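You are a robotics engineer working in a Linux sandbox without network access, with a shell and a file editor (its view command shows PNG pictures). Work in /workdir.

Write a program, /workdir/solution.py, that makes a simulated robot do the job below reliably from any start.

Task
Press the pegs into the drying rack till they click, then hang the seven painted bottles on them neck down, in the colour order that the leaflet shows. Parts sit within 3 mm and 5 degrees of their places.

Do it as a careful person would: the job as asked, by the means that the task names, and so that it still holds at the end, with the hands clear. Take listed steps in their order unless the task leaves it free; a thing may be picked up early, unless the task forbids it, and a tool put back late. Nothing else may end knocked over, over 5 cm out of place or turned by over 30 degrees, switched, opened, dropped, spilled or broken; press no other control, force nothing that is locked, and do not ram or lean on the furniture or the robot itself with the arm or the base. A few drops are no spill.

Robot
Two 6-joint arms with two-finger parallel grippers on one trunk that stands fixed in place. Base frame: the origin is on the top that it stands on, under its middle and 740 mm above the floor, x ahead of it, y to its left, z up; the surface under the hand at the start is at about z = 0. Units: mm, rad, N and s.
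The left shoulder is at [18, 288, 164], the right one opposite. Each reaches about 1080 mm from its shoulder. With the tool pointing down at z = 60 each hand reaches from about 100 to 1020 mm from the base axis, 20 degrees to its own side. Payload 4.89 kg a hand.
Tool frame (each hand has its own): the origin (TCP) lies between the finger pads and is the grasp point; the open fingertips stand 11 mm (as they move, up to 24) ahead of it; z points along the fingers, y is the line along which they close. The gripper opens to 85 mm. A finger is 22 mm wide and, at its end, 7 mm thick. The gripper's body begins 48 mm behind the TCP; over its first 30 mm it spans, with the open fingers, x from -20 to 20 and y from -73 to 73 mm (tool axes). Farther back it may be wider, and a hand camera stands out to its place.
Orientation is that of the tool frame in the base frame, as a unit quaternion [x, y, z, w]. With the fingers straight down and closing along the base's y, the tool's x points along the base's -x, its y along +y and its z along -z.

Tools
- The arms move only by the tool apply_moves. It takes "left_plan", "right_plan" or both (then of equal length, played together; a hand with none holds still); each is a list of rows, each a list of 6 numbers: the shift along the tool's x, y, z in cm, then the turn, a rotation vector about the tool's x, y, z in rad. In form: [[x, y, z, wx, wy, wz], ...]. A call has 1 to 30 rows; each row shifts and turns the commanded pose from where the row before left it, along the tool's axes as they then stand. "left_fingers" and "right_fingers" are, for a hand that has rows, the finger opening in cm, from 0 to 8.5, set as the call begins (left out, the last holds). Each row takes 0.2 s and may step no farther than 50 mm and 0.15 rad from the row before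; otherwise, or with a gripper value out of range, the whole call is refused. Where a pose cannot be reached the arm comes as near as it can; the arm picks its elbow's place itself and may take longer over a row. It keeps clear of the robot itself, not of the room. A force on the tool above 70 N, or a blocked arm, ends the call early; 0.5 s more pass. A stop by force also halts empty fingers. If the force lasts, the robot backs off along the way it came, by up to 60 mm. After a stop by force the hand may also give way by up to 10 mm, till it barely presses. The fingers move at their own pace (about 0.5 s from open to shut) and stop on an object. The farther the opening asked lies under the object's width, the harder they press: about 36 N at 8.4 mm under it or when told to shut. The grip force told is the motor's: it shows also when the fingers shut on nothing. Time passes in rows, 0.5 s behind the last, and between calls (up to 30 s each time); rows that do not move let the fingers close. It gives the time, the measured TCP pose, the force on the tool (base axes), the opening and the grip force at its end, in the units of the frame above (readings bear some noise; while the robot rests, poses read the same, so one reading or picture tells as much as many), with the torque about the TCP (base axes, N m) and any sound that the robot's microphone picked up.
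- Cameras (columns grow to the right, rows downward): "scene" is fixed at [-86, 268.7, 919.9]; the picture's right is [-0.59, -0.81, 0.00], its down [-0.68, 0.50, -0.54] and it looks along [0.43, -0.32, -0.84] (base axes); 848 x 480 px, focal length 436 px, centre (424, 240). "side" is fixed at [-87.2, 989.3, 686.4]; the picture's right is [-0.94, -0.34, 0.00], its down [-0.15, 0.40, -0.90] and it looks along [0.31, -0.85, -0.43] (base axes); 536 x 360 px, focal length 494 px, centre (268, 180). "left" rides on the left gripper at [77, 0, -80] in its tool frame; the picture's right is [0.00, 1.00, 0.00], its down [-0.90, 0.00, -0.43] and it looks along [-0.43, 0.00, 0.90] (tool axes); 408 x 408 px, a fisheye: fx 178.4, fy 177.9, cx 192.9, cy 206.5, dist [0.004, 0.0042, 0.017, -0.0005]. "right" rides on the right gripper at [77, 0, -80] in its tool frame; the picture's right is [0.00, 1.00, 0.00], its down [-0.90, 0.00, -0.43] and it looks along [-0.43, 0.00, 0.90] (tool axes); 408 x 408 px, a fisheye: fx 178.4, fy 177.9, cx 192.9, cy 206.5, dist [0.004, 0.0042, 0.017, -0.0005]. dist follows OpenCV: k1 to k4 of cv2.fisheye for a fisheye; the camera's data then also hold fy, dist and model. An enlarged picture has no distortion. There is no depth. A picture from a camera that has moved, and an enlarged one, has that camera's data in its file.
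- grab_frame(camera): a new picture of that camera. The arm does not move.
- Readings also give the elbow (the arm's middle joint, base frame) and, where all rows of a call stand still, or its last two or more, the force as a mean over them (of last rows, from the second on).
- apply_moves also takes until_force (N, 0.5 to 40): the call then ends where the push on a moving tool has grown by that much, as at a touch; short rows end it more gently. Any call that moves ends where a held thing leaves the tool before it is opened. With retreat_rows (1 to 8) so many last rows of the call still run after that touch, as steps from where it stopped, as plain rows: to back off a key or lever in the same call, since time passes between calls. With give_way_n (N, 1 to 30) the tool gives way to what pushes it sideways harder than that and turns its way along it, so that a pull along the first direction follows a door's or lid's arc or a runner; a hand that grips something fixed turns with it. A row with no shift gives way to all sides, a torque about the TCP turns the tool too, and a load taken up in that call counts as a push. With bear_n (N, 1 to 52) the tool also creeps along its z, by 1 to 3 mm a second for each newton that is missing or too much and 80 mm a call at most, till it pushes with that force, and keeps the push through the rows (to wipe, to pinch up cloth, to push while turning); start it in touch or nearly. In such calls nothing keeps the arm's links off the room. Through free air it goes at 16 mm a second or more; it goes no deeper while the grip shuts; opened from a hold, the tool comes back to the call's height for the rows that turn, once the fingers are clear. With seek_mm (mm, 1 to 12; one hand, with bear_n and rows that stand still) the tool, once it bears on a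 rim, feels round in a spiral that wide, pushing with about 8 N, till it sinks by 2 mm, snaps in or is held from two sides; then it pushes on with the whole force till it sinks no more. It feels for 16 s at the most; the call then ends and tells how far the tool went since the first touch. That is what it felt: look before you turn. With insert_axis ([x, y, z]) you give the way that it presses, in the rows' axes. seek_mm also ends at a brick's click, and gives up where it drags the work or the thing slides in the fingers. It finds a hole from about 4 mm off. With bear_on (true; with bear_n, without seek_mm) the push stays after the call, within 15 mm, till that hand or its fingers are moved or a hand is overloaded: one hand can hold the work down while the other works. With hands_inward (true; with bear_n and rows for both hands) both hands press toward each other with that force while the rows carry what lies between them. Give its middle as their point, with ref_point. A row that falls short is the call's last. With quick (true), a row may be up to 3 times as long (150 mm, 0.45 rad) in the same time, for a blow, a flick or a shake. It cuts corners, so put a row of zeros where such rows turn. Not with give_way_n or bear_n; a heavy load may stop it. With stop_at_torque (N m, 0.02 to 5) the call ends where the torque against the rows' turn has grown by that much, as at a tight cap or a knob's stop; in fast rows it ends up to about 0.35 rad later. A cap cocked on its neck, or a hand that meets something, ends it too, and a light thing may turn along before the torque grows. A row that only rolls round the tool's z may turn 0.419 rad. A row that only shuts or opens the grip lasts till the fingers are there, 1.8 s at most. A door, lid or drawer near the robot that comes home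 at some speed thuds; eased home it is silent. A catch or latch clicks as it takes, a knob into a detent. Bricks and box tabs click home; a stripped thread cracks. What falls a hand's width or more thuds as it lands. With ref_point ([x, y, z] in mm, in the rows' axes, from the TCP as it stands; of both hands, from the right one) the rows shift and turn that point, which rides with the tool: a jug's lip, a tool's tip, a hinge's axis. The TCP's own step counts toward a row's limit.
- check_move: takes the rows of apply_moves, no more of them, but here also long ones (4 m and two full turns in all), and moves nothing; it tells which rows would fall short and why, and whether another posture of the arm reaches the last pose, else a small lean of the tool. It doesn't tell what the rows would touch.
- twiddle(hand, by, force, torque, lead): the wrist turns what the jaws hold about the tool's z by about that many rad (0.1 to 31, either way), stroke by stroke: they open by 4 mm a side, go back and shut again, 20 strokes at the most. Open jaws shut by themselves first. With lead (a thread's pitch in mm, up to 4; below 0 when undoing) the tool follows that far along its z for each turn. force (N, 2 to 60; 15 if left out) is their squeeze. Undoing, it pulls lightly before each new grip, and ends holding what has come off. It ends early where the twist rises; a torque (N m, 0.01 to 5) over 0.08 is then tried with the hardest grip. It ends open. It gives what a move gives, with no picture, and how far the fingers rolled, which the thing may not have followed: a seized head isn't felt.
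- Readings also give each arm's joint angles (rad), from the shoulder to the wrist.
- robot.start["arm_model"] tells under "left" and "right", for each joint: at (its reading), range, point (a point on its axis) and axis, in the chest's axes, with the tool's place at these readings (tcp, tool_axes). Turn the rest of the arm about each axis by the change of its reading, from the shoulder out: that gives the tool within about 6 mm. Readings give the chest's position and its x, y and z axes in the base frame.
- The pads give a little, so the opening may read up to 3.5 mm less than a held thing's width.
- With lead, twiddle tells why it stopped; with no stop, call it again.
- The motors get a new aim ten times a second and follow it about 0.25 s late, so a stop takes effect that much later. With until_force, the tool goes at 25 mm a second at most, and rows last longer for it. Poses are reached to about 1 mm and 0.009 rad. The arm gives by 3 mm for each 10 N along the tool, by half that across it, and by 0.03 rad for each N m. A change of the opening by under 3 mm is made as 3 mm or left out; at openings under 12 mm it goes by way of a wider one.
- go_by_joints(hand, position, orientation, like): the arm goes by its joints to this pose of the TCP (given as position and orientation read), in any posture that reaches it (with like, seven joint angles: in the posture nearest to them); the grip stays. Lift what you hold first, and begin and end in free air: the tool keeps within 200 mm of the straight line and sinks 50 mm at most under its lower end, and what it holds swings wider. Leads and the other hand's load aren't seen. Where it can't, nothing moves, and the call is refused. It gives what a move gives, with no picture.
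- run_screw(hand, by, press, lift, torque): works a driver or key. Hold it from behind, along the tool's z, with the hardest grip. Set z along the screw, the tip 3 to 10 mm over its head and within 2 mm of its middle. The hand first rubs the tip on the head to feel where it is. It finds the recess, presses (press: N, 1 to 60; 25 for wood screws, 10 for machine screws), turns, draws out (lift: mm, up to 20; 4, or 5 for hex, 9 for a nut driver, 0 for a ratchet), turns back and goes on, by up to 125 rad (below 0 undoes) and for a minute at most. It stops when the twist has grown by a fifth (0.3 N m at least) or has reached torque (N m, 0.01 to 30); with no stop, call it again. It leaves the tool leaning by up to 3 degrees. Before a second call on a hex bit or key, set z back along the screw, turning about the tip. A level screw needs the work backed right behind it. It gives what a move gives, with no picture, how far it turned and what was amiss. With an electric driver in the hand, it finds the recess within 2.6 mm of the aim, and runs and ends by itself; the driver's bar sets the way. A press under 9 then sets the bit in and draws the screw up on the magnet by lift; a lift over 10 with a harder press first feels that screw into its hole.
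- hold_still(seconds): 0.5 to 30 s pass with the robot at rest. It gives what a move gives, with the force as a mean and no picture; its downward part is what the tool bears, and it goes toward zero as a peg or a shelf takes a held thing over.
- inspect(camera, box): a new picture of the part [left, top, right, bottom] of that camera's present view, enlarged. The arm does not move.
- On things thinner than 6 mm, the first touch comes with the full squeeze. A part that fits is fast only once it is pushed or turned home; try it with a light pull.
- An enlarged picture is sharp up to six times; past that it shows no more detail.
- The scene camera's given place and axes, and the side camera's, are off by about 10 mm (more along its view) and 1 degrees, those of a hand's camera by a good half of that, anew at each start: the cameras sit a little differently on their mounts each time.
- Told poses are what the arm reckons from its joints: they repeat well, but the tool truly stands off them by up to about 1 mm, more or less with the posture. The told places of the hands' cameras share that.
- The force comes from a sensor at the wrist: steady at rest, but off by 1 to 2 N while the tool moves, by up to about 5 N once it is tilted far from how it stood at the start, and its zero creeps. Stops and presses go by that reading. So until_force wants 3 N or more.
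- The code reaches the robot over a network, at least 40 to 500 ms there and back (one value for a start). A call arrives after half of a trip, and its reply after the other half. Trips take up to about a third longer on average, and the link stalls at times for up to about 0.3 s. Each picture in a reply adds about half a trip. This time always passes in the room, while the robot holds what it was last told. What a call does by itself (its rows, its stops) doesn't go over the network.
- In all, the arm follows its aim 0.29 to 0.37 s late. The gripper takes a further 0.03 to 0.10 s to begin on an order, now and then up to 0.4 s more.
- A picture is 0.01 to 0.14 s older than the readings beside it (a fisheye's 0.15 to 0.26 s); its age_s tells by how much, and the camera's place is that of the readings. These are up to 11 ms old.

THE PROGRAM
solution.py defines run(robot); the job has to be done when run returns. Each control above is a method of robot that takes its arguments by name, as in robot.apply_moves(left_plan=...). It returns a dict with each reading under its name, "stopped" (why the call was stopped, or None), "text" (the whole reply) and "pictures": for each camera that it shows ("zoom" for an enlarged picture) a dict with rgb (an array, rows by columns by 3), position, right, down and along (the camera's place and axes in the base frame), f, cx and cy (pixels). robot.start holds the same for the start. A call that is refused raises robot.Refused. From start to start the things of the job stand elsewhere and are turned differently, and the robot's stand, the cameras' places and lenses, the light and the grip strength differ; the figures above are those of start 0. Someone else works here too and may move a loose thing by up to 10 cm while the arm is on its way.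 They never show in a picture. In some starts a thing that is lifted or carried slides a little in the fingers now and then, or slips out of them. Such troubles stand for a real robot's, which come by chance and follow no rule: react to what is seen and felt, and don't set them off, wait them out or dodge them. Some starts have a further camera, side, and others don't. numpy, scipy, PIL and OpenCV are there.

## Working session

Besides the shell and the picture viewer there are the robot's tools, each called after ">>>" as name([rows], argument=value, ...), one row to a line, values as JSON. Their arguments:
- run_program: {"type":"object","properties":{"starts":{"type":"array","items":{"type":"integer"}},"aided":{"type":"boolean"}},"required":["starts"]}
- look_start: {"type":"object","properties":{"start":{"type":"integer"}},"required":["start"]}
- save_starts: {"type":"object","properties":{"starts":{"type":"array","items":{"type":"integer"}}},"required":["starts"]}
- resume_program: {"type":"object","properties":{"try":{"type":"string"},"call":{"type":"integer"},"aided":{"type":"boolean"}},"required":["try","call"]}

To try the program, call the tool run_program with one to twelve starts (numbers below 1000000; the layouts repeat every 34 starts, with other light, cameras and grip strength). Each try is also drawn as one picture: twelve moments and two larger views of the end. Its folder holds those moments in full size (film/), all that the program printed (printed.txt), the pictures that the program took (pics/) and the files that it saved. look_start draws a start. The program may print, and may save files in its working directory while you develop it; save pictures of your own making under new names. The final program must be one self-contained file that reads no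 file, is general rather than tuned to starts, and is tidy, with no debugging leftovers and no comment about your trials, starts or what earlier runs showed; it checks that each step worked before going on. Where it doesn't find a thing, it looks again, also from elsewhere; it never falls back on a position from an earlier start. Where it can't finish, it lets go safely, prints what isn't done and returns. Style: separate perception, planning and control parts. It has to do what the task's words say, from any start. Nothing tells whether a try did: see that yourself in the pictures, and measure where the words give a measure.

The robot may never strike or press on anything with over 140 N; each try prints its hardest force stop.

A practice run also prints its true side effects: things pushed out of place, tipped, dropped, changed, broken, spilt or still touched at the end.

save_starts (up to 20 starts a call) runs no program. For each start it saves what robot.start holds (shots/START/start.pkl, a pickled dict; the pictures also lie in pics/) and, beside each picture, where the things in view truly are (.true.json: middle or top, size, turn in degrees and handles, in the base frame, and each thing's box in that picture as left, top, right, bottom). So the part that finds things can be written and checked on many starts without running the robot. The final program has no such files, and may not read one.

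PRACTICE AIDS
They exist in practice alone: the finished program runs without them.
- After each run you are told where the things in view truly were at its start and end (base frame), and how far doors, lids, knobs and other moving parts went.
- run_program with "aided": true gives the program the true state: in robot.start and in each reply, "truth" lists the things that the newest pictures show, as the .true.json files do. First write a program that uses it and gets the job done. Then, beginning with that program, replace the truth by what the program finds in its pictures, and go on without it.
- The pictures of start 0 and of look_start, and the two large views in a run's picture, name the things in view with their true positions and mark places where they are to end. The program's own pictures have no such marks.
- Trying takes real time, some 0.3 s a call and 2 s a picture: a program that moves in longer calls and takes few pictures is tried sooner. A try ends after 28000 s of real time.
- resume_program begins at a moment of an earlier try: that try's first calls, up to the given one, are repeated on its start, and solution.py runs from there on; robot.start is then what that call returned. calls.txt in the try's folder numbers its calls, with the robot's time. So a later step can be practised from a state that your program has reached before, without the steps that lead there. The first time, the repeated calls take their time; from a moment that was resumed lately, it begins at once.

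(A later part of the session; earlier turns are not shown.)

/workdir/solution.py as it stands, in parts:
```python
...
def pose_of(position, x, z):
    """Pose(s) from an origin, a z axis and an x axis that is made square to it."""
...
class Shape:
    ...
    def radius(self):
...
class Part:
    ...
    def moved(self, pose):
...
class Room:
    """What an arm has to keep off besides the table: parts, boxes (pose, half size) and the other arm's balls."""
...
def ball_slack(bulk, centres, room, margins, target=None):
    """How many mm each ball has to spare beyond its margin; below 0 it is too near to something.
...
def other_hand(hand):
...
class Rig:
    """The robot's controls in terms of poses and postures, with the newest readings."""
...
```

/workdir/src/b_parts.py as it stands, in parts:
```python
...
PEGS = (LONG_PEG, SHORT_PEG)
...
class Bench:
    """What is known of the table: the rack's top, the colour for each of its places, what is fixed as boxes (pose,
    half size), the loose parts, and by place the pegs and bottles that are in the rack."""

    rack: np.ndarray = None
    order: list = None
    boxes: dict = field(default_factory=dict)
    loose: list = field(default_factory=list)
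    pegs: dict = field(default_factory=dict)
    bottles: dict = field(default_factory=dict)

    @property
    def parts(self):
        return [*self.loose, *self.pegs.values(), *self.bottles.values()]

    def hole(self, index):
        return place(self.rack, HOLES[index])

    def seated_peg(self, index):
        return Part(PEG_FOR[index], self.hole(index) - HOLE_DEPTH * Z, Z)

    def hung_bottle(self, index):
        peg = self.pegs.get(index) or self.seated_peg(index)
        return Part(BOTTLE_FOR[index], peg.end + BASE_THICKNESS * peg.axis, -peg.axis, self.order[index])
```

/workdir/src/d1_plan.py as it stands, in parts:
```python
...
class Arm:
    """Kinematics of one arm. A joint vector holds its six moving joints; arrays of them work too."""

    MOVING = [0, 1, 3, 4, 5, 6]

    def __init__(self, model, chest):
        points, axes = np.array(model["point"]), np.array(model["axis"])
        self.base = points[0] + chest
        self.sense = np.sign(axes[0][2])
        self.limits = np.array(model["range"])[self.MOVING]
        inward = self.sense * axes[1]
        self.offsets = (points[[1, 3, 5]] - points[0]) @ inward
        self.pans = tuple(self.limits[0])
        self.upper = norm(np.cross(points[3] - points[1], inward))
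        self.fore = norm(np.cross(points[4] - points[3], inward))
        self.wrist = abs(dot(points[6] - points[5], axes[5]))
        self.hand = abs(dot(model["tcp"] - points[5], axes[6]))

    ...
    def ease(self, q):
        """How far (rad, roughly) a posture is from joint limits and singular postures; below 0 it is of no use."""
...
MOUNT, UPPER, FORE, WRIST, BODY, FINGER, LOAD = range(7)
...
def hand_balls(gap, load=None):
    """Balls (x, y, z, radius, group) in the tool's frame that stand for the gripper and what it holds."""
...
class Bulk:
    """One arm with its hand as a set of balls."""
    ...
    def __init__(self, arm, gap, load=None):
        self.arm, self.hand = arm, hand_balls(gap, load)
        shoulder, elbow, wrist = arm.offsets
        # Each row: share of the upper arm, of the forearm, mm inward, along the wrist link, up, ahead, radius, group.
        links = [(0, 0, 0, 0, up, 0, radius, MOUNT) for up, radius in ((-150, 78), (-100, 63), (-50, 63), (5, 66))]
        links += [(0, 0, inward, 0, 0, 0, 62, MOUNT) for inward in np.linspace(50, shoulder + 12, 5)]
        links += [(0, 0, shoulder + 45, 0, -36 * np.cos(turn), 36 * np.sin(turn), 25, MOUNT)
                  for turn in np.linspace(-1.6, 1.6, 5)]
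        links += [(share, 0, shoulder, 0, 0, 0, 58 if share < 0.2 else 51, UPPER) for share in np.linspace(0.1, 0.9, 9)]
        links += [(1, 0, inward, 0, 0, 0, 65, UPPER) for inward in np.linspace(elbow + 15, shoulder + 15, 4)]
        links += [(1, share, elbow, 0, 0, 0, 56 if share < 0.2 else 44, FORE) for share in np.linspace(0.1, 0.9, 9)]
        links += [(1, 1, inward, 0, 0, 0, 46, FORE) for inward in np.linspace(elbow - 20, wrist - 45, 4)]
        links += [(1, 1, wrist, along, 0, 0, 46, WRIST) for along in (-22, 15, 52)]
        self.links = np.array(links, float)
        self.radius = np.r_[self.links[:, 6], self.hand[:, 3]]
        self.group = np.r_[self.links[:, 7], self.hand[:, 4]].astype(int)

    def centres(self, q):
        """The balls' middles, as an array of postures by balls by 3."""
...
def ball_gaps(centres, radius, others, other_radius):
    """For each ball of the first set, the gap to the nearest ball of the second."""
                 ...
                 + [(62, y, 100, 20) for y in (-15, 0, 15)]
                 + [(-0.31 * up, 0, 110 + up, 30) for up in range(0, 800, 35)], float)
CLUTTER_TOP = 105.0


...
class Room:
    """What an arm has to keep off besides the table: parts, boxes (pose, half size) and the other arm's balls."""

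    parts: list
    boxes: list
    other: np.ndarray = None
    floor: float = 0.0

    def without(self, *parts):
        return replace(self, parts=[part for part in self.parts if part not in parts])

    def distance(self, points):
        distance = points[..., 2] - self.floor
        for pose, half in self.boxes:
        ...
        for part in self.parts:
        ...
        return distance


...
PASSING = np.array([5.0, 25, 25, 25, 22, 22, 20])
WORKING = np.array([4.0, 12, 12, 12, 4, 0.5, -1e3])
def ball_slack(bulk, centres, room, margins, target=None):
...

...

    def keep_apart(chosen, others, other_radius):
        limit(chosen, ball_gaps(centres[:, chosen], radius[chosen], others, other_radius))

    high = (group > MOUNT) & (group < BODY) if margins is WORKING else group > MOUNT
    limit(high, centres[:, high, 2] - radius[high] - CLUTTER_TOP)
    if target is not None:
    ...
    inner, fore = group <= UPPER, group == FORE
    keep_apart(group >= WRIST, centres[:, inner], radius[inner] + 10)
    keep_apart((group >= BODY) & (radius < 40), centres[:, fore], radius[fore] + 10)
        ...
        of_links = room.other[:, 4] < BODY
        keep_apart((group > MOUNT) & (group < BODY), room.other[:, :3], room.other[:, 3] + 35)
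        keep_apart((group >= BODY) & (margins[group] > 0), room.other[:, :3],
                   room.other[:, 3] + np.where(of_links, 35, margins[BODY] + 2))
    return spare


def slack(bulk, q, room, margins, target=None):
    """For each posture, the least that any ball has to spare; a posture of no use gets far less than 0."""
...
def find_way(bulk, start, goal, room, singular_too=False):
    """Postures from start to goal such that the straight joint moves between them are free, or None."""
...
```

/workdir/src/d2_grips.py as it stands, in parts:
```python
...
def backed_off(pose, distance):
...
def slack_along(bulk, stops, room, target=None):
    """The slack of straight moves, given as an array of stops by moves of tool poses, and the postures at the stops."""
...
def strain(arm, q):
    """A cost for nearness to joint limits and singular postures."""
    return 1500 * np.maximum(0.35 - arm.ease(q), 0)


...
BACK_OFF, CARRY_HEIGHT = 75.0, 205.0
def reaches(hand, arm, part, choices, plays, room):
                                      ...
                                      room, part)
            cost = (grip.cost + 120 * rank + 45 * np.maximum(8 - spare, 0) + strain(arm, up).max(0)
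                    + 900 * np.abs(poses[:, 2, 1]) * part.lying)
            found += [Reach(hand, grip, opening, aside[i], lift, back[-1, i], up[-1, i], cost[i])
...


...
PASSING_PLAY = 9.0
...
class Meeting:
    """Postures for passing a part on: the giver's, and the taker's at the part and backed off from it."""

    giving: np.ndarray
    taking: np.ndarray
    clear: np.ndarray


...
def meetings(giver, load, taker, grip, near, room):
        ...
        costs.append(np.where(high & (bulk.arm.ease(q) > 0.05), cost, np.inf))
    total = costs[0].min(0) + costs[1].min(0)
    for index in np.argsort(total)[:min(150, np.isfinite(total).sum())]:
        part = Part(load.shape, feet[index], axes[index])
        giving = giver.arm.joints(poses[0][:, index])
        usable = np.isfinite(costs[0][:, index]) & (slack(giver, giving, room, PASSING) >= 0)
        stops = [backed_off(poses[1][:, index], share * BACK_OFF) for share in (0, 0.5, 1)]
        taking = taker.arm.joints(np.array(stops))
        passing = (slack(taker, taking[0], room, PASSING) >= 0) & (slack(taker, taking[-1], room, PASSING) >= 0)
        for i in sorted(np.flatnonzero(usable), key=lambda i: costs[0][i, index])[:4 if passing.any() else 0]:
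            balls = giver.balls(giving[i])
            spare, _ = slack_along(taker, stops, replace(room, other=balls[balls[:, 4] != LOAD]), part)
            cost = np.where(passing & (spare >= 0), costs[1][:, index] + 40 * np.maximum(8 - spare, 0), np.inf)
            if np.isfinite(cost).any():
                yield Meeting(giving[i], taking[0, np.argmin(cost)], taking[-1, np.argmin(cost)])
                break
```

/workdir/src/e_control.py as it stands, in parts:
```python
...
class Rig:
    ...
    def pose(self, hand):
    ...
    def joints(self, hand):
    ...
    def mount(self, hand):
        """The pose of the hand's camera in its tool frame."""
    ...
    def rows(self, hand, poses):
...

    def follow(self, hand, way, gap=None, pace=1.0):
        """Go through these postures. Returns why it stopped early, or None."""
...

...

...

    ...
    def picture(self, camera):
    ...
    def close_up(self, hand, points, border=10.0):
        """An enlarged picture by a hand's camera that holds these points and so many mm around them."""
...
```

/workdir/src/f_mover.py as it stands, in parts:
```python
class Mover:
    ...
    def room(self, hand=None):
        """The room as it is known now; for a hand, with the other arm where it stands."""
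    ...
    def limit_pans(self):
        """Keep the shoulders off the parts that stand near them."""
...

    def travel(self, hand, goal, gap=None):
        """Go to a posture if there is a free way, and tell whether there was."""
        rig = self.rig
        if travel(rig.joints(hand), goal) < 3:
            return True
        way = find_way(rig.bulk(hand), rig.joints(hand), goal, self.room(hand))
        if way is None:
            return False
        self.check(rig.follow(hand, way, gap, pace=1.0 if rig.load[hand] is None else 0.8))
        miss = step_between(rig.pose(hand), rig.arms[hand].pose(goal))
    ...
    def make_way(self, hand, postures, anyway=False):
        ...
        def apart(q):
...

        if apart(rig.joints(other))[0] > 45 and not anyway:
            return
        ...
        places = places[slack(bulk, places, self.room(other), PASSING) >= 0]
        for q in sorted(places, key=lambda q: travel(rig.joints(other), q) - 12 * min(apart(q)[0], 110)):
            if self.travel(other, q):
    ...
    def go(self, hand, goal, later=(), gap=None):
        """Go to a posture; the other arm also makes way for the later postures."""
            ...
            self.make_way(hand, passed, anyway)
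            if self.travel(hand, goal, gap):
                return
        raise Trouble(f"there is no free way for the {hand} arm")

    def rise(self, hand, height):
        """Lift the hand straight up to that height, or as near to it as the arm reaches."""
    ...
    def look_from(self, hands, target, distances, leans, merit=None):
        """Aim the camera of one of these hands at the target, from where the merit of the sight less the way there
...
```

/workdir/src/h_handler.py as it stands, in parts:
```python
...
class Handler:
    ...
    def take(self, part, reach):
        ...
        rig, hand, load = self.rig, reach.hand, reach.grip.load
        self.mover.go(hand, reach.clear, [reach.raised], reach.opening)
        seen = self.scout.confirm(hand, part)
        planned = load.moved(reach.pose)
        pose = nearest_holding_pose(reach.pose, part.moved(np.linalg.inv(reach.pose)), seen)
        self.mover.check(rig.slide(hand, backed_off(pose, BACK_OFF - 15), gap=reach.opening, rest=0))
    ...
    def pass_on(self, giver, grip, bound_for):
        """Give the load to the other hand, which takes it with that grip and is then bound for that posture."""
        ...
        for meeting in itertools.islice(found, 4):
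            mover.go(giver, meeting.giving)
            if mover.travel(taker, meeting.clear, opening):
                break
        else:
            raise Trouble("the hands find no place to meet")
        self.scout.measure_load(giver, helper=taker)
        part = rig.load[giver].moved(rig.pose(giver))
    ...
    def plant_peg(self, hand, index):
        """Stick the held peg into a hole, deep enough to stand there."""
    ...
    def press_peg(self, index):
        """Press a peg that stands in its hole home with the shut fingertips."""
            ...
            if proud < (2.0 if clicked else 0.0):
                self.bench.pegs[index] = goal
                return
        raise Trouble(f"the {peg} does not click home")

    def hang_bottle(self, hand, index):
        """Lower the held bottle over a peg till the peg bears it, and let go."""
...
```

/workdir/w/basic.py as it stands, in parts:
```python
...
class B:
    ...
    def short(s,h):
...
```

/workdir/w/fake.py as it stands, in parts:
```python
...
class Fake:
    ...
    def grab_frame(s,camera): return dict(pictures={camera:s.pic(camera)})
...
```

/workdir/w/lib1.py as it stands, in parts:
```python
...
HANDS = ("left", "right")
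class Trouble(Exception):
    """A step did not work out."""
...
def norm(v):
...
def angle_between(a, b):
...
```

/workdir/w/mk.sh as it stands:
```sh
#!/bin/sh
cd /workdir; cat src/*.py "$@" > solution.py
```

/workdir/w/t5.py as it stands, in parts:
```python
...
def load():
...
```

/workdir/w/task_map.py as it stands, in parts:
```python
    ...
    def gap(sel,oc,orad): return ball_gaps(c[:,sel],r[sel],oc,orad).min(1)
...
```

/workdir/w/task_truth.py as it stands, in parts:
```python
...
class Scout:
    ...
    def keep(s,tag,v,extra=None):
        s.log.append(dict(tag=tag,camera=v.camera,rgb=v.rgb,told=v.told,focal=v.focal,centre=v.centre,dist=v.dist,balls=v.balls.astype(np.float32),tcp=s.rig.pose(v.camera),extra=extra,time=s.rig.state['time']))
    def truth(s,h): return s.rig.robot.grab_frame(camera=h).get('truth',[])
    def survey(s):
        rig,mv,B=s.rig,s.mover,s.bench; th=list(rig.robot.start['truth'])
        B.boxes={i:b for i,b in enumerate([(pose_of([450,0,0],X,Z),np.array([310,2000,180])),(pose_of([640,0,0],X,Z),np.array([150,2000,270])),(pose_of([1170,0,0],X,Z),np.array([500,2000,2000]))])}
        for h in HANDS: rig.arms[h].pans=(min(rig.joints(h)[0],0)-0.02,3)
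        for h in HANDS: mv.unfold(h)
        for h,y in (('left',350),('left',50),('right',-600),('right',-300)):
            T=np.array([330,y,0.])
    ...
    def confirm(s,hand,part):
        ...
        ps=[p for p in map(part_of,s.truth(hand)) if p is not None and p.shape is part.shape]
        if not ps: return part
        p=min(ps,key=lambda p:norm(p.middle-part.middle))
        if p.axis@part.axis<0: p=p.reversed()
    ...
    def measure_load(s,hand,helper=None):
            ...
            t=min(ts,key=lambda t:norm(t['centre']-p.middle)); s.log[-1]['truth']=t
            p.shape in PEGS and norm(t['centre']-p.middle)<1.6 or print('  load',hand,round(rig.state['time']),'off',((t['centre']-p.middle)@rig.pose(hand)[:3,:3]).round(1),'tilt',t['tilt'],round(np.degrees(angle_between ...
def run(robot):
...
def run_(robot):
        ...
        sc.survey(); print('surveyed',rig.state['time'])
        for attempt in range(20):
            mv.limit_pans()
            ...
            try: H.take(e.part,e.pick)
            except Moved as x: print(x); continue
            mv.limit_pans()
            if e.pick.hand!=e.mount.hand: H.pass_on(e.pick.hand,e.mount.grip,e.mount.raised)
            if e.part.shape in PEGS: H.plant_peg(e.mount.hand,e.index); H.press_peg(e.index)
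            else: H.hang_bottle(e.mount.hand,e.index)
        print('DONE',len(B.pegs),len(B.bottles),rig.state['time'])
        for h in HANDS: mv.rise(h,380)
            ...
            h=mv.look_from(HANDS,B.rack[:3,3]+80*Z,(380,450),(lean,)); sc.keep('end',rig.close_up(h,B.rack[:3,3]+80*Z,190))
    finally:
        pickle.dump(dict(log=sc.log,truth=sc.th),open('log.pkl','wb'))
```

```bash
cd /workdir && python3 - <<'E'
import re
def sub(f,a,b):
    s=open(f).read(); assert s.count(a)==1,(f,a,s.count(a)); open(f,'w').write(s.replace(a,b))
f='src/d1_plan.py'
sub(f,"[(-0.31 * up, 0, 110 + up, 30) for up in range(0, 800, 35)]","[(-0.31 * up, 0, 110 + up, min(30 + up / 20, 42)) for up in range(0, 800, 35)]")
sub(f,'''    """What an arm has to keep off besides the table: parts, boxes (pose, half size) and the other arm's balls."""
''','''    """What an arm has to keep off besides the table: parts, boxes (pose, half size) and the other arm's balls.
    Caution is a further margin from the robot itself."""
''')
sub(f,"    floor: float = 0.0\n","    floor: float = 0.0\n    caution: float = 0.0\n")
sub(f,"ball_gaps(centres[:, chosen], radius[chosen], others, other_radius))","ball_gaps(centres[:, chosen], radius[chosen], others, other_radius) - room.caution)")
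sub(f,"radius[inner] + 10)","radius[inner] + 30)")
sub(f,"room.other[:, 3] + 35)","room.other[:, 3] + 42)")
sub(f,"np.where(of_links, 35, margins[BODY] + 2)","np.where(of_links, 42, margins[BODY] + 2)")
sub(f,"centres[:, high, 2] - radius[high] - CLUTTER_TOP)","centres[:, high, 2] - radius[high] - (CLUTTER_TOP if margins is WORKING else BOTTLE_TOP))")
sub(f,"CLUTTER_TOP = 105.0\n","CLUTTER_TOP, BOTTLE_TOP = 105.0, 150.0\n")

f='src/d2_grips.py'
sub(f,'''    """Postures for passing a part on: the giver's, and the taker's at the part and backed off from it."""

    giving: np.ndarray
''','''    """Postures for passing a part on: the giver's and the taker's, each at the part and backed off from it."""

    giving: np.ndarray
    leaving: np.ndarray
''')
sub(f,'''        giving = giver.arm.joints(poses[0][:, index])
        usable = np.isfinite(costs[0][:, index]) & (slack(giver, giving, room, PASSING) >= 0)
        stops = [backed_off(poses[1][:, index], share * BACK_OFF) for share in (0, 0.5, 1)]
        taking = taker.arm.joints(np.array(stops))
        passing = (slack(taker, taking[0], room, PASSING) >= 0) & (slack(taker, taking[-1], room, PASSING) >= 0)
        for i in sorted(np.flatnonzero(usable), key=lambda i: costs[0][i, index])[:4 if passing.any() else 0]:
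            balls = giver.balls(giving[i])
            spare, _ = slack_along(taker, stops, replace(room, other=balls[balls[:, 4] != LOAD]), part)
            cost = np.where(passing & (spare >= 0), costs[1][:, index] + 40 * np.maximum(8 - spare, 0), np.inf)
            if np.isfinite(cost).any():
                yield Meeting(giving[i], taking[0, np.argmin(cost)], taking[-1, np.argmin(cost)])
                break
''','''        ways = np.array([[backed_off(one[:, index], share * BACK_OFF) for share in (0, 0.5, 1)] for one in poses])
        giving, taking = giver.arm.joints(ways[0]), taker.arm.joints(ways[1])
        free = [np.isfinite(cost[:, index]) & np.all([slack(bulk, stop, room, PASSING) >= 0 for stop in q[::2]], 0)
                for cost, bulk, q in zip(costs, (giver, taker), (giving, taking))]
        for i in sorted(np.flatnonzero(free[0]), key=lambda i: costs[0][i, index])[:4 if free[1].any() else 0]:
            spare, _ = slack_along(taker, ways[1], replace(room, other=emptied.balls(giving[0, i])), part)
            cost = np.where(free[1] & (spare >= 0), costs[1][:, index] + 40 * np.maximum(8 - spare, 0), np.inf)
            k = np.argmin(cost)
            if np.isfinite(cost[k]):
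                beside = replace(room, other=taker.balls(taking[0, k]))
                if slack_along(emptied, ways[0][:, [i]], beside)[0][0] >= 0:
                    yield Meeting(giving[0, i], giving[-1, i], taking[0, k], taking[-1, k])
                    break
''')
sub(f,'''    total = costs[0].min(0) + costs[1].min(0)
''','''    total, emptied = costs[0].min(0) + costs[1].min(0), Bulk(giver.arm, giver.gap + PASSING_PLAY)
''')
sub('src/d1_plan.py',"self.arm, self.hand = arm, hand_balls(gap, load)","self.arm, self.gap, self.hand = arm, gap, hand_balls(gap, load)")

f='src/e_control.py'
sub(f,'''    def follow(self, hand, way, gap=None, pace=1.0):''','''    def would_reach(self, hand, way):
        """Ask the robot whether it would go through these postures without falling short."""
        done = np.r_[0, np.cumsum(travel(way[:-1], way[1:]) + 1e-6)]
        shares = np.linspace(0, done[-1], self.MOST_ROWS + 1)[1:]
        poses = self.arms[hand].pose(np.stack([np.interp(shares, done, joint) for joint in np.transpose(way)], 1))
        try:
            return "fall short" not in self.robot.check_move(**{hand + "_plan": self.rows(hand, poses)})["text"]
        except self.robot.Refused:
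            return False

    def follow(self, hand, way, gap=None, pace=1.0):''')

f='src/f_mover.py'
sub(f,'''    def travel(self, hand, goal, gap=None):
        """Go to a posture if there is a free way, and tell whether there was."""
        rig = self.rig
        if travel(rig.joints(hand), goal) < 3:
            return True
        way = find_way(rig.bulk(hand), rig.joints(hand), goal, self.room(hand))
        if way is None:
            return False
''','''    def travel(self, hand, goal, later=(), gap=None):
        """Go to a posture if there is a free way to it and on through the later ones, and tell whether there was."""
        rig = self.rig
        for caution in (0, 25):
            way = find_way(rig.bulk(hand), rig.joints(hand), goal, replace(self.room(hand), caution=caution))
            if way is None:
                return False
            if rig.would_reach(hand, np.array([*way, *later])):
                break
        else:
            return False
''')
sub(f,"if self.travel(hand, goal, gap):","if self.travel(hand, goal, later, gap):")
sub(f,"> 45 and not anyway","> 55 and not anyway")
sub(f,"min(apart(q)[0], 110)","min(apart(q)[0], 120)")
f='src/h_handler.py'
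sub(f,"self.mover.go(hand, reach.clear, [reach.raised], reach.opening)","self.mover.go(hand, reach.clear, [rig.arms[hand].joints(reach.pose), reach.raised], reach.opening)")
sub(f,"        planned = load.moved(reach.pose)\n","")
sub(f,"mover.go(giver, meeting.giving)","mover.go(giver, meeting.giving, [meeting.leaving])")
sub(f,"mover.travel(taker, meeting.clear, opening)","mover.travel(taker, meeting.clear, [meeting.taking], opening)")
s=open('w/fake.py').read()
open('w/fake.py','w').write(s+"    def check_move(s,**k): return dict(text='every row is in reach')\n")
E
w/mk.sh w/task_truth.py; mkdir -p /tmp/x; cd /tmp/x; cat > /workdir/w/t1.py <<'E'
import sys,time,io,contextlib,os; sys.path[:0]=['/workdir','/workdir/w']
import solution as M
from fake import Fake
d=f'/tmp/x/{os.getpid()}'; os.makedirs(d,exist_ok=True); os.chdir(d)
for n in map(int,sys.argv[1:]):
    t=time.time(); f=Fake(n,M); o=io.StringIO()
    with contextlib.redirect_stdout(o): M.run(f)
    out=open('out.txt').read(); print(n,round(f.st['time']),f.calls,round(time.time()-t,1),[l[:110] for l in out.split('\n') if l.startswith(('NO','DONE','solution','TROUBLE'))],flush=True)
    if len(sys.argv)==2: print('\n'.join(l for l in out.split('\n') if not l.startswith('  ') or l.startswith('  File')))
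E
(timeout 560 python3 /workdir/w/t1.py 0 21 8 6 14 33 17 > a.txt 2>&1 &  timeout 560 python3 /workdir/w/t1.py 13 2 30 3 12 22 5 > b.txt 2>&1; wait); cat a.txt b.txt
```

```text
0 0 0 1.0 ['NOLOOK left 350', 'NOLOOK left 50', 'NOLOOK right -600', 'NOLOOK right -300', 'solution.Trouble: no camera gets a sight of the place']
21 0 0 1.2 ['NOLOOK left 350', 'NOLOOK left 50', 'NOLOOK right -600', 'NOLOOK right -300', 'solution.Trouble: no camera gets a sight of the place']
8 0 0 1.1 ['NOLOOK left 350', 'NOLOOK left 50', 'NOLOOK right -600', 'NOLOOK right -300', 'solution.Trouble: no camera gets a sight of the place']
6 0 0 1.1 ['NOLOOK left 350', 'NOLOOK left 50', 'NOLOOK right -600', 'NOLOOK right -300', 'solution.Trouble: no camera gets a sight of the place']
14 9 0 2.6 ['NOLOOK left 350', 'NOLOOK left 50', 'NOLOOK right -600', 'NOLOOK right -300', 'solution.Trouble: no camera gets a sight of the place']
33 0 0 1.1 ['NOLOOK left 350', 'NOLOOK left 50', 'NOLOOK right -600', 'NOLOOK right -300', 'solution.Trouble: no camera gets a sight of the place']
17 0 0 1.0 ['NOLOOK left 350', 'NOLOOK left 50', 'NOLOOK right -600', 'NOLOOK right -300', 'solution.Trouble: no camera gets a sight of the place']
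13 0 0 1.0 ['NOLOOK left 350', 'NOLOOK left 50', 'NOLOOK right -600', 'NOLOOK right -300', 'solution.Trouble: no camera gets a sight of the place']
2 0 0 1.0 ['NOLOOK left 350', 'NOLOOK left 50', 'NOLOOK right -600', 'NOLOOK right -300', 'solution.Trouble: no camera gets a sight of the place']
30 9 0 2.7 ['NOLOOK left 350', 'NOLOOK left 50', 'NOLOOK right -600', 'NOLOOK right -300', 'solution.Trouble: no camera gets a sight of the place']
3 0 0 1.1 ['NOLOOK left 350', 'NOLOOK left 50', 'NOLOOK right -600', 'NOLOOK right -300', 'solution.Trouble: no camera gets a sight of the place']
12 0 0 1.0 ['NOLOOK left 350', 'NOLOOK left 50', 'NOLOOK right -600', 'NOLOOK right -300', 'solution.Trouble: no camera gets a sight of the place']
22 0 0 1.1 ['NOLOOK left 350', 'NOLOOK left 50', 'NOLOOK right -600', 'NOLOOK right -300', 'solution.Trouble: no camera gets a sight of the place']
5 0 0 1.1 ['NOLOOK left 350', 'NOLOOK left 50', 'NOLOOK right -600', 'NOLOOK right -300', 'solution.Trouble: no camera gets a sight of the place']
```

```bash
cd /tmp/x; tail -3 /workdir/w/fake.py; cat > /workdir/w/t3.py <<'E'
import sys; sys.path[:0]=['/workdir','/workdir/w']
import solution as M, numpy as np
from fake import Fake
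f=Fake(12,M); rig=M.Rig(f); b=rig.bulk('left'); q=rig.joints('left')
sp=M.ball_slack(b,b.centres(q),M.Room([],[],rig.balls('right')),M.PASSING)[0]
for g in range(6): print(g,sp[b.group==g].min())
print(M.find_way(b,q,q+0.1,M.Room([],[],rig.balls('right'))))
print(rig.would_reach('left',np.array([q,q+0.1])))
E
python3 /workdir/w/t3.py; grep -n "def travel" -A18 /workdir/src/f_mover.py
```

```text
    def grab_frame(s,camera): return dict(pictures={camera:s.pic(camera)})
    def inspect(s,camera,box): return dict(pictures={'zoom':s.pic(camera)})
    def check_move(s,**k): return dict(text='every row is in reach')
0 97.0
1 -1.6742893290318648
2 296.3312786530422
3 229.48410358231462
4 78.96261445439944
5 173.18134647402408
[array([0.255, 0.091, 1.435, 1.525, 1.571, 0.257]), array([0.355, 0.191, 1.535, 1.625, 1.671, 0.357])]
True
26:    def travel(self, hand, goal, later=(), gap=None):
27-        """Go to a posture if there is a free way to it and on through the later ones, and tell whether there was."""
28-        rig = self.rig
29-        for caution in (0, 25):
30-            way = find_way(rig.bulk(hand), rig.joints(hand), goal, replace(self.room(hand), caution=caution))
31-            if way is None:
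32-                return False
33-            if rig.would_reach(hand, np.array([*way, *later])):
34-                break
35-        else:
36-            return False
37-        self.check(rig.follow(hand, way, gap, pace=1.0 if rig.load[hand] is None else 0.8))
38-        miss = step_between(rig.pose(hand), rig.arms[hand].pose(goal))
39-        if norm(miss[:3]) > 8 or norm(miss[3:]) > 0.04:
40-            raise Trouble(f"the {hand} arm fell short of its goal")
41-        return True
42-
43-    def make_way(self, hand, postures, anyway=False):
44-        """Park the other arm if it stands in the way of this one's postures."""
```

```bash
cd /workdir && python3 - <<'E'
def sub(f,a,b):
    s=open(f).read(); assert s.count(a)==1,(f,a,s.count(a)); open(f,'w').write(s.replace(a,b))
f='src/d1_plan.py'
sub(f,"high = (group > MOUNT) & (group < BODY) if margins is WORKING else group > MOUNT","high = (group > UPPER) & (group < BODY) if margins is WORKING else group > UPPER")
sub(f,"        self.pans = tuple(self.limits[0])\n","        self.pans, self.failed = tuple(self.limits[0]), []\n")
sub(f,'''    """Kinematics of one arm. A joint vector holds its six moving joints; arrays of them work too."""''','''    """Kinematics of one arm. A joint vector holds its six moving joints; arrays of them work too. Pans is the range
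    that its first joint is kept to, and failed lists the postures in which a step has not worked."""''')
f='src/d2_grips.py'
sub(f,'''    """A cost for nearness to joint limits and singular postures."""
    return 1500 * np.maximum(0.35 - arm.ease(q), 0)''','''    """A cost for nearness to joint limits, to singular postures and to those that have failed."""
    return 1500 * np.maximum(0.35 - arm.ease(q), 0) + sum(1500 * np.exp(-(travel(q, bad) / 130) ** 2) for bad in arm.failed)''')
sub(f,"strain(arm, up).max(0)\n","strain(arm, np.r_[up, back]).max(0)\n")
sub('src/f_mover.py','''                return
        raise Trouble(f"there is no free way''','''                return
        rig.arms[hand].failed.append(goal)
        raise Trouble(f"there is no free way''')
sub('src/b_parts.py','''half size), the loose parts, and by place the pegs and bottles that are in the rack."""''','''half size), the loose parts, by place the pegs and bottles that are in the rack, and where a peg has clicked."""''')
sub('src/b_parts.py','''    bottles: dict = field(default_factory=dict)
''','''    bottles: dict = field(default_factory=dict)
    clicked: set = field(default_factory=set)
''')
sub('src/h_handler.py','''                self.bench.pegs[index] = goal
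                return
''','''                self.bench.pegs[index] = goal
                return self.bench.clicked.add(index)
''')
sub('src/h_handler.py','''        else:
            raise Trouble("the hands find no place to meet")''','''            rig.arms[taker].failed.append(meeting.clear)
        else:
            raise Trouble("the hands find no place to meet")''')
s=open('w/task_truth.py').read()
a=s.index("        for h,y in (('left',350)"); b=s.index("        s.th=th")
s=s[:a]+"        th=s.overview(th)\n"+s[b:]
s=s.replace("    def survey(s):","""    def overview(s,th,tag=''):
        rig,mv=s.rig,s.mover
        for h,y in (('left',130),('left',400),('right',-130),('right',-400),('right',-660),('left',-130)):
            T=np.array([330,y,0.])
            try: mv.look_from([h],T,(460,540),(0,0.25,0.5,0.75),lambda p,l:4000*-l[:,2])
            except Trouble as e: print('NOLOOK',h,y); continue
            s.keep(tag+'wide',rig.picture(h))
            for dx in (-130,130):
                for dy in (-115,115): s.keep(tag+'tile',rig.close_up(h,T+[dx,dy,0],165))
            for t in s.truth(h):
                if not any(t['name']==u['name'] and norm(np.subtract(t['centre'],u['centre']))<15 for u in th): th.append(t)
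        return th
    def survey(s):""")
s=s.replace("        if not ps: return part\n","        s.log[-1]['truth']=s.last\n        if not ps: return part\n")
s=s.replace("    def truth(s,h): return s.rig.robot.grab_frame(camera=h).get('truth',[])","""    def truth(s,h):
        s.last=s.rig.robot.grab_frame(camera=h).get('truth',[])
        for t in s.last:
            if t['name']=='drying rack' and s.bench.rack is not None and norm(t['centre'][:2]-s.bench.rack[:2,3])>1.5: print('RACK',t['centre'],t['yaw'])
        return s.last""")
s=s.replace("""            p.shape in PEGS and norm(t['centre']-p.middle)<1.6 or print(""","""            off=t['centre']-p.middle
            if norm(off)>3.5 and norm(off)<40: print('SLIP'); rig.load[hand]=replace(p,foot=p.foot+off).moved(np.linalg.inv(rig.pose(hand)))
            norm(off)<2.2 and abs(t['tilt']-np.degrees(angle_between(p.axis,Z)))<2.5 or print(""")
s=s.replace("""            except Moved as x: print(x); continue
            mv.limit_pans()
            if e.pick.hand!=e.mount.hand: H.pass_on(e.pick.hand,e.mount.grip,e.mount.raised)
            if e.part.shape in PEGS: H.plant_peg(e.mount.hand,e.index); H.press_peg(e.index)
            else: H.hang_bottle(e.mount.hand,e.index)
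""","""            except Dropped: raise
            except Trouble as x: print('TROUBLE',x); continue
            mv.limit_pans()
            def persist(f,*a):
                for k in range(3):
                    try: return f(*a)
                    except Dropped: raise
                    except Trouble as x:
                        print('TROUBLE',x)
                        if k==2 or 'stopped' in str(x): raise
            if e.pick.hand!=e.mount.hand: persist(H.pass_on,e.pick.hand,e.mount.grip,e.mount.raised)
            if e.part.shape in PEGS: persist(H.plant_peg,e.mount.hand,e.index); persist(H.press_peg,e.index)
            else: persist(H.hang_bottle,e.mount.hand,e.index)
""")
s=s.replace("""    finally:
        pickle.dump""","""    except Dropped as x:
        print('DROPPED',x,rig.state['time'],rig.state['text'][-300:])
        for h in HANDS: mv.rise(h,380)
        sc.th2=sc.overview([],'re'); sc.log[-1]['truth']=sc.th2; print([(t['name'],t['centre'],t['tilt']) for t in sc.th2])
    finally:
        pickle.dump""").replace("range(20):","range(24):").replace("extra=extra,time","extra=extra,gap=s.rig.gap(v.camera),time")
open('w/task_truth.py','w').write(s)
E
w/mk.sh w/task_truth.py; cd /tmp/x; (timeout 560 python3 /workdir/w/t1.py 0 21 8 6 14 33 17 > a.txt 2>&1 &  timeout 560 python3 /workdir/w/t1.py 13 2 30 3 12 22 5 > b.txt 2>&1; wait); cat a.txt b.txt
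```

```text
0 738 283 29.7 ['DONE 7 7 731.1999999999994']
21 712 280 26.9 ['NOLOOK right -130', 'NOLOOK right -400', 'NOLOOK right -660', 'DONE 7 7 701.1999999999995']
8 730 279 42.6 ['DONE 7 7 718.4999999999991']
6 713 276 23.0 ['DONE 7 7 703.4999999999993']
14 728 274 18.2 ['DONE 7 7 712.4999999999992']
33 703 271 19.5 ['DONE 7 7 692.4999999999993']
17 703 274 43.3 ['DONE 7 7 696.4999999999998']
13 724 277 27.0 ['DONE 7 7 717.5999999999997']
2 731 278 21.9 ['DONE 7 7 721.1999999999994']
30 729 275 21.7 ['DONE 7 7 720.0999999999995']
3 738 278 23.0 ['DONE 7 7 721.8999999999993']
12 729 279 29.5 ['DONE 7 7 714.8999999999995']
22 723 279 28.7 ['DONE 7 7 716.1999999999995']
5 718 272 17.8 ['DONE 7 7 705.9999999999993']
```

```bash
cd /tmp/x; cat > /workdir/w/t3.py <<'E'
import sys; sys.path[:0]=['/workdir','/workdir/w']
import solution as M, numpy as np, truth
np.set_printoptions(suppress=True,precision=2,linewidth=200)
from fake import Fake
boxes=[(M.pose_of([450,0,0],M.X,M.Z),np.array([310,2000,180])),(M.pose_of([640,0,0],M.X,M.Z),np.array([150,2000,270])),(M.pose_of([1170,0,0],M.X,M.Z),np.array([500,2000,2000]))]
for n in range(34):
    f=Fake(n,M); rig=M.Rig(f); out=[]
    for h in M.HANDS:
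        b=rig.bulk(h); q=rig.joints(h)
        sp=M.ball_slack(b,b.centres(q),M.Room([],boxes,rig.balls(M.other_hand(h))),M.PASSING)[0]
        out.append((rig.pose(h)[:3,3].round(),q,round(float(b.arm.ease(q)),2),round(sp.min())))
    if out[0][3]<-30 or out[1][3]<-30 or out[1][1][0]<-0.5 or out[0][1][0]<-0.5: print(n,out)
E
python3 /workdir/w/t3.py | sed 's/array//g'
```

```text
1 [(([623., 192., 256.]), ([0.16, 0.26, 1.51, 1.77, 1.57, 0.16]), 1.21, -47), (([ 578., -296.,  361.]), ([-0.02,  0.06,  1.48,  1.53,  1.57, -0.02]), 1.18, -4)]
2 [(([541., 152., 359.]), ([0.26, 0.1 , 1.44, 1.54, 1.57, 0.26]), 1.14, 32), (([ 606., -293.,  264.]), ([-0.01,  0.14,  1.63,  1.77,  1.57, -0.01]), 1.17, -40)]
3 [(([554., 516., 268.]), ([-0.46,  0.  ,  1.77,  1.77,  1.57, -0.46]), 1.03, -51), (([628., -81., 259.]), ([0.33, 0.39, 1.33, 1.72, 1.57, 0.33]), 1.03, -45)]
4 [(([560.,  -1., 331.]), ([0.49, 0.36, 1.19, 1.54, 1.57, 0.49]), 0.89, 24), (([ 399., -520.,  339.]), ([-0.68, -0.4 ,  1.9 ,  1.51,  1.57, -0.68]), 0.9, -59)]
5 [(([474., -33., 293.]), ([0.61, 0.26, 1.41, 1.67, 1.57, 0.61]), 1.11, -8), (([ 328., -508.,  332.]), ([-0.81, -0.6 ,  2.02,  1.42,  1.57, -0.81]), 0.78, -64)]
6 [(([558.,  62., 295.]), ([0.4 , 0.26, 1.41, 1.67, 1.57, 0.4 ]), 1.11, -8), (([ 586., -500.,  360.]), ([-0.41,  0.05,  1.48,  1.54,  1.57, -0.41]), 1.18, -48)]
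8 [(([474.,  30., 290.]), ([0.52, 0.15, 1.55, 1.71, 1.57, 0.52]), 1.25, -11), (([ 475., -421.,  304.]), ([-0.33, -0.23,  1.89,  1.65,  1.57, -0.33]), 0.92, -32)]
10 [(([555.,  82., 336.]), ([0.38, 0.22, 1.35, 1.57, 1.57, 0.38]), 1.05, 30), (([ 571., -566.,  362.]), ([-0.53,  0.05,  1.48,  1.53,  1.57, -0.53]), 1.18, -55)]
13 [(([542., 146., 336.]), ([0.27, 0.11, 1.49, 1.59, 1.57, 0.27]), 1.19, 33), (([ 556., -385.,  258.]), ([-0.2 , -0.01,  1.81,  1.8 ,  1.57, -0.2 ]), 1.0, -44)]
14 [(([ 552., -101.,  261.]), ([0.63, 0.53, 1.12, 1.64, 1.57, 0.63]), 0.82, -42), (([ 348., -910.,  305.]), ([ 2.34, -1.41,  0.78, -0.64,  1.57,  2.34]), -4.28, -51)]
15 [(([384., -61., 303.]), ([0.74, 0.17, 1.49, 1.67, 1.57, 0.74]), 1.19, 76), (([ 388., -463.,  326.]), ([-0.55, -0.46,  1.97,  1.51,  1.57, -0.55]), 0.83, -50)]
17 [(([640.,  95., 290.]), ([0.31, 0.39, 1.25, 1.64, 1.57, 0.31]), 0.95, -56), (([ 508., -339.,  259.]), ([-0.12, -0.11,  1.9 ,  1.79,  1.57, -0.12]), 0.9, -45)]
18 [(([561., 244., 352.]), ([0.08, 0.05, 1.51, 1.56, 1.57, 0.08]), 1.21, 10), (([ 615., -216.,  263.]), ([0.12, 0.21, 1.55, 1.76, 1.57, 0.12]), 1.25, -40)]
19 [(([612., 215., 262.]), ([0.13, 0.21, 1.55, 1.76, 1.57, 0.13]), 1.25, -41), (([ 513., -227.,  263.]), ([ 0.13, -0.02,  1.81,  1.78,  1.57,  0.13]), 0.99, -39)]
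20 [(([560.,  21., 314.]), ([0.46, 0.32, 1.28, 1.6 , 1.57, 0.46]), 0.98, 11), (([ 562., -522.,  338.]), ([-0.47,  0.01,  1.59,  1.59,  1.57, -0.47]), 1.21, -51)]
21 [(([388.,  -5., 363.]), ([0.66, 0.07, 1.46, 1.52, 1.57, 0.66]), 1.16, 82), (([ 346., -840.,  354.]), ([-1.24, -0.  ,  1.56,  1.55,  1.57, -1.24]), 1.24, -56)]
22 [(([475.,  -5., 290.]), ([0.57, 0.21, 1.48, 1.7 , 1.57, 0.57]), 1.18, -11), (([ 589., -508.,  317.]), ([-0.42,  0.07,  1.58,  1.64,  1.57, -0.42]), 1.22, -49)]
23 [(([475., -14., 262.]), ([0.58, 0.24, 1.52, 1.76, 1.57, 0.58]), 1.22, -18), (([ 482., -531.,  266.]), ([-0.57, -0.16,  1.93,  1.77,  1.57, -0.57]), 0.87, -55)]
24 [(([561., -20., 316.]), ([0.52, 0.39, 1.18, 1.57, 1.57, 0.52]), 0.88, 13), (([ 522., -610.,  365.]), ([-0.66, -0.03,  1.55,  1.53,  1.57, -0.66]), 1.25, -57)]
26 [(([387., -37., 327.]), ([0.71, 0.13, 1.49, 1.61, 1.57, 0.71]), 1.19, 82), (([ 521., -613.,  363.]), ([-0.67, -0.02,  1.55,  1.53,  1.57, -0.67]), 1.25, -56)]
27 [(([543., 139., 262.]), ([0.28, 0.14, 1.64, 1.78, 1.57, 0.28]), 1.16, -41), (([ 659., -405.,  301.]), ([-0.2 ,  0.22,  1.44,  1.66,  1.57, -0.2 ]), 1.14, -74)]
28 [(([559.,  49., 271.]), ([0.42, 0.29, 1.44, 1.72, 1.57, 0.42]), 1.14, -32), (([ 518., -524.,  314.]), ([-0.51, -0.1 ,  1.75,  1.65,  1.57, -0.51]), 1.06, -52)]
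29 [(([623., 142., 255.]), ([0.24, 0.3 , 1.45, 1.76, 1.57, 0.24]), 1.15, -47), (([ 499., -256.,  339.]), ([ 0.07, -0.1 ,  1.69,  1.58,  1.57,  0.07]), 1.12, 14)]
30 [(([473., -38., 259.]), ([0.62, 0.28, 1.48, 1.76, 1.57, 0.62]), 1.18, -16), (([  71., -639.,  335.]), ([ 2.28, -1.45,  1.84,  0.39,  1.57,  2.28]), -1.76, -57)]
31 [(([384., -62., 317.]), ([0.75, 0.17, 1.46, 1.63, 1.57, 0.75]), 1.16, 81), (([ 165., -804.,  306.]), ([ 2.18, -1.58,  1.46, -0.13,  1.57,  2.18]), -3.1, -111)]
32 [(([523., 204., 285.]), ([0.17, 0.02, 1.71, 1.73, 1.57, 0.17]), 1.09, -18), (([ 671., -360.,  265.]), ([-0.12,  0.27,  1.48,  1.74,  1.57, -0.12]), 1.18, -86)]
33 [(([388., -19., 353.]), ([0.68, 0.09, 1.46, 1.55, 1.57, 0.68]), 1.16, 83), (([ 386., -408.,  286.]), ([-0.39, -0.48,  2.08,  1.61,  1.57, -0.39]), 0.72, -32)]
```

```bash
cd /workdir && sed -i 's/(pose_of(\[450,0,0\],X,Z),np.array(\[310,2000,180\]))/(pose_of([510,0,0],X,Z),np.array([250,2000,180]))/' w/task_truth.py && w/mk.sh w/task_truth.py && cd /tmp/x && (timeout 560 python3 /workdir/w/t1.py 21 31 > a.txt 2>&1 &  timeout 560 python3 /workdir/w/t1.py 27 32 > b.txt 2>&1; wait); cat a.txt b.txt
```

```text
21 712 275 16.9 ['DONE 7 7 696.1999999999995']
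31 714 272 18.6 ['DONE 7 7 703.3999999999993']
27 740 284 26.6 ['DONE 7 7 718.5999999999991']
32 731 284 33.0 ['DONE 7 7 720.3999999999994', 'solution.Trouble: no camera gets a sight of the place']
```

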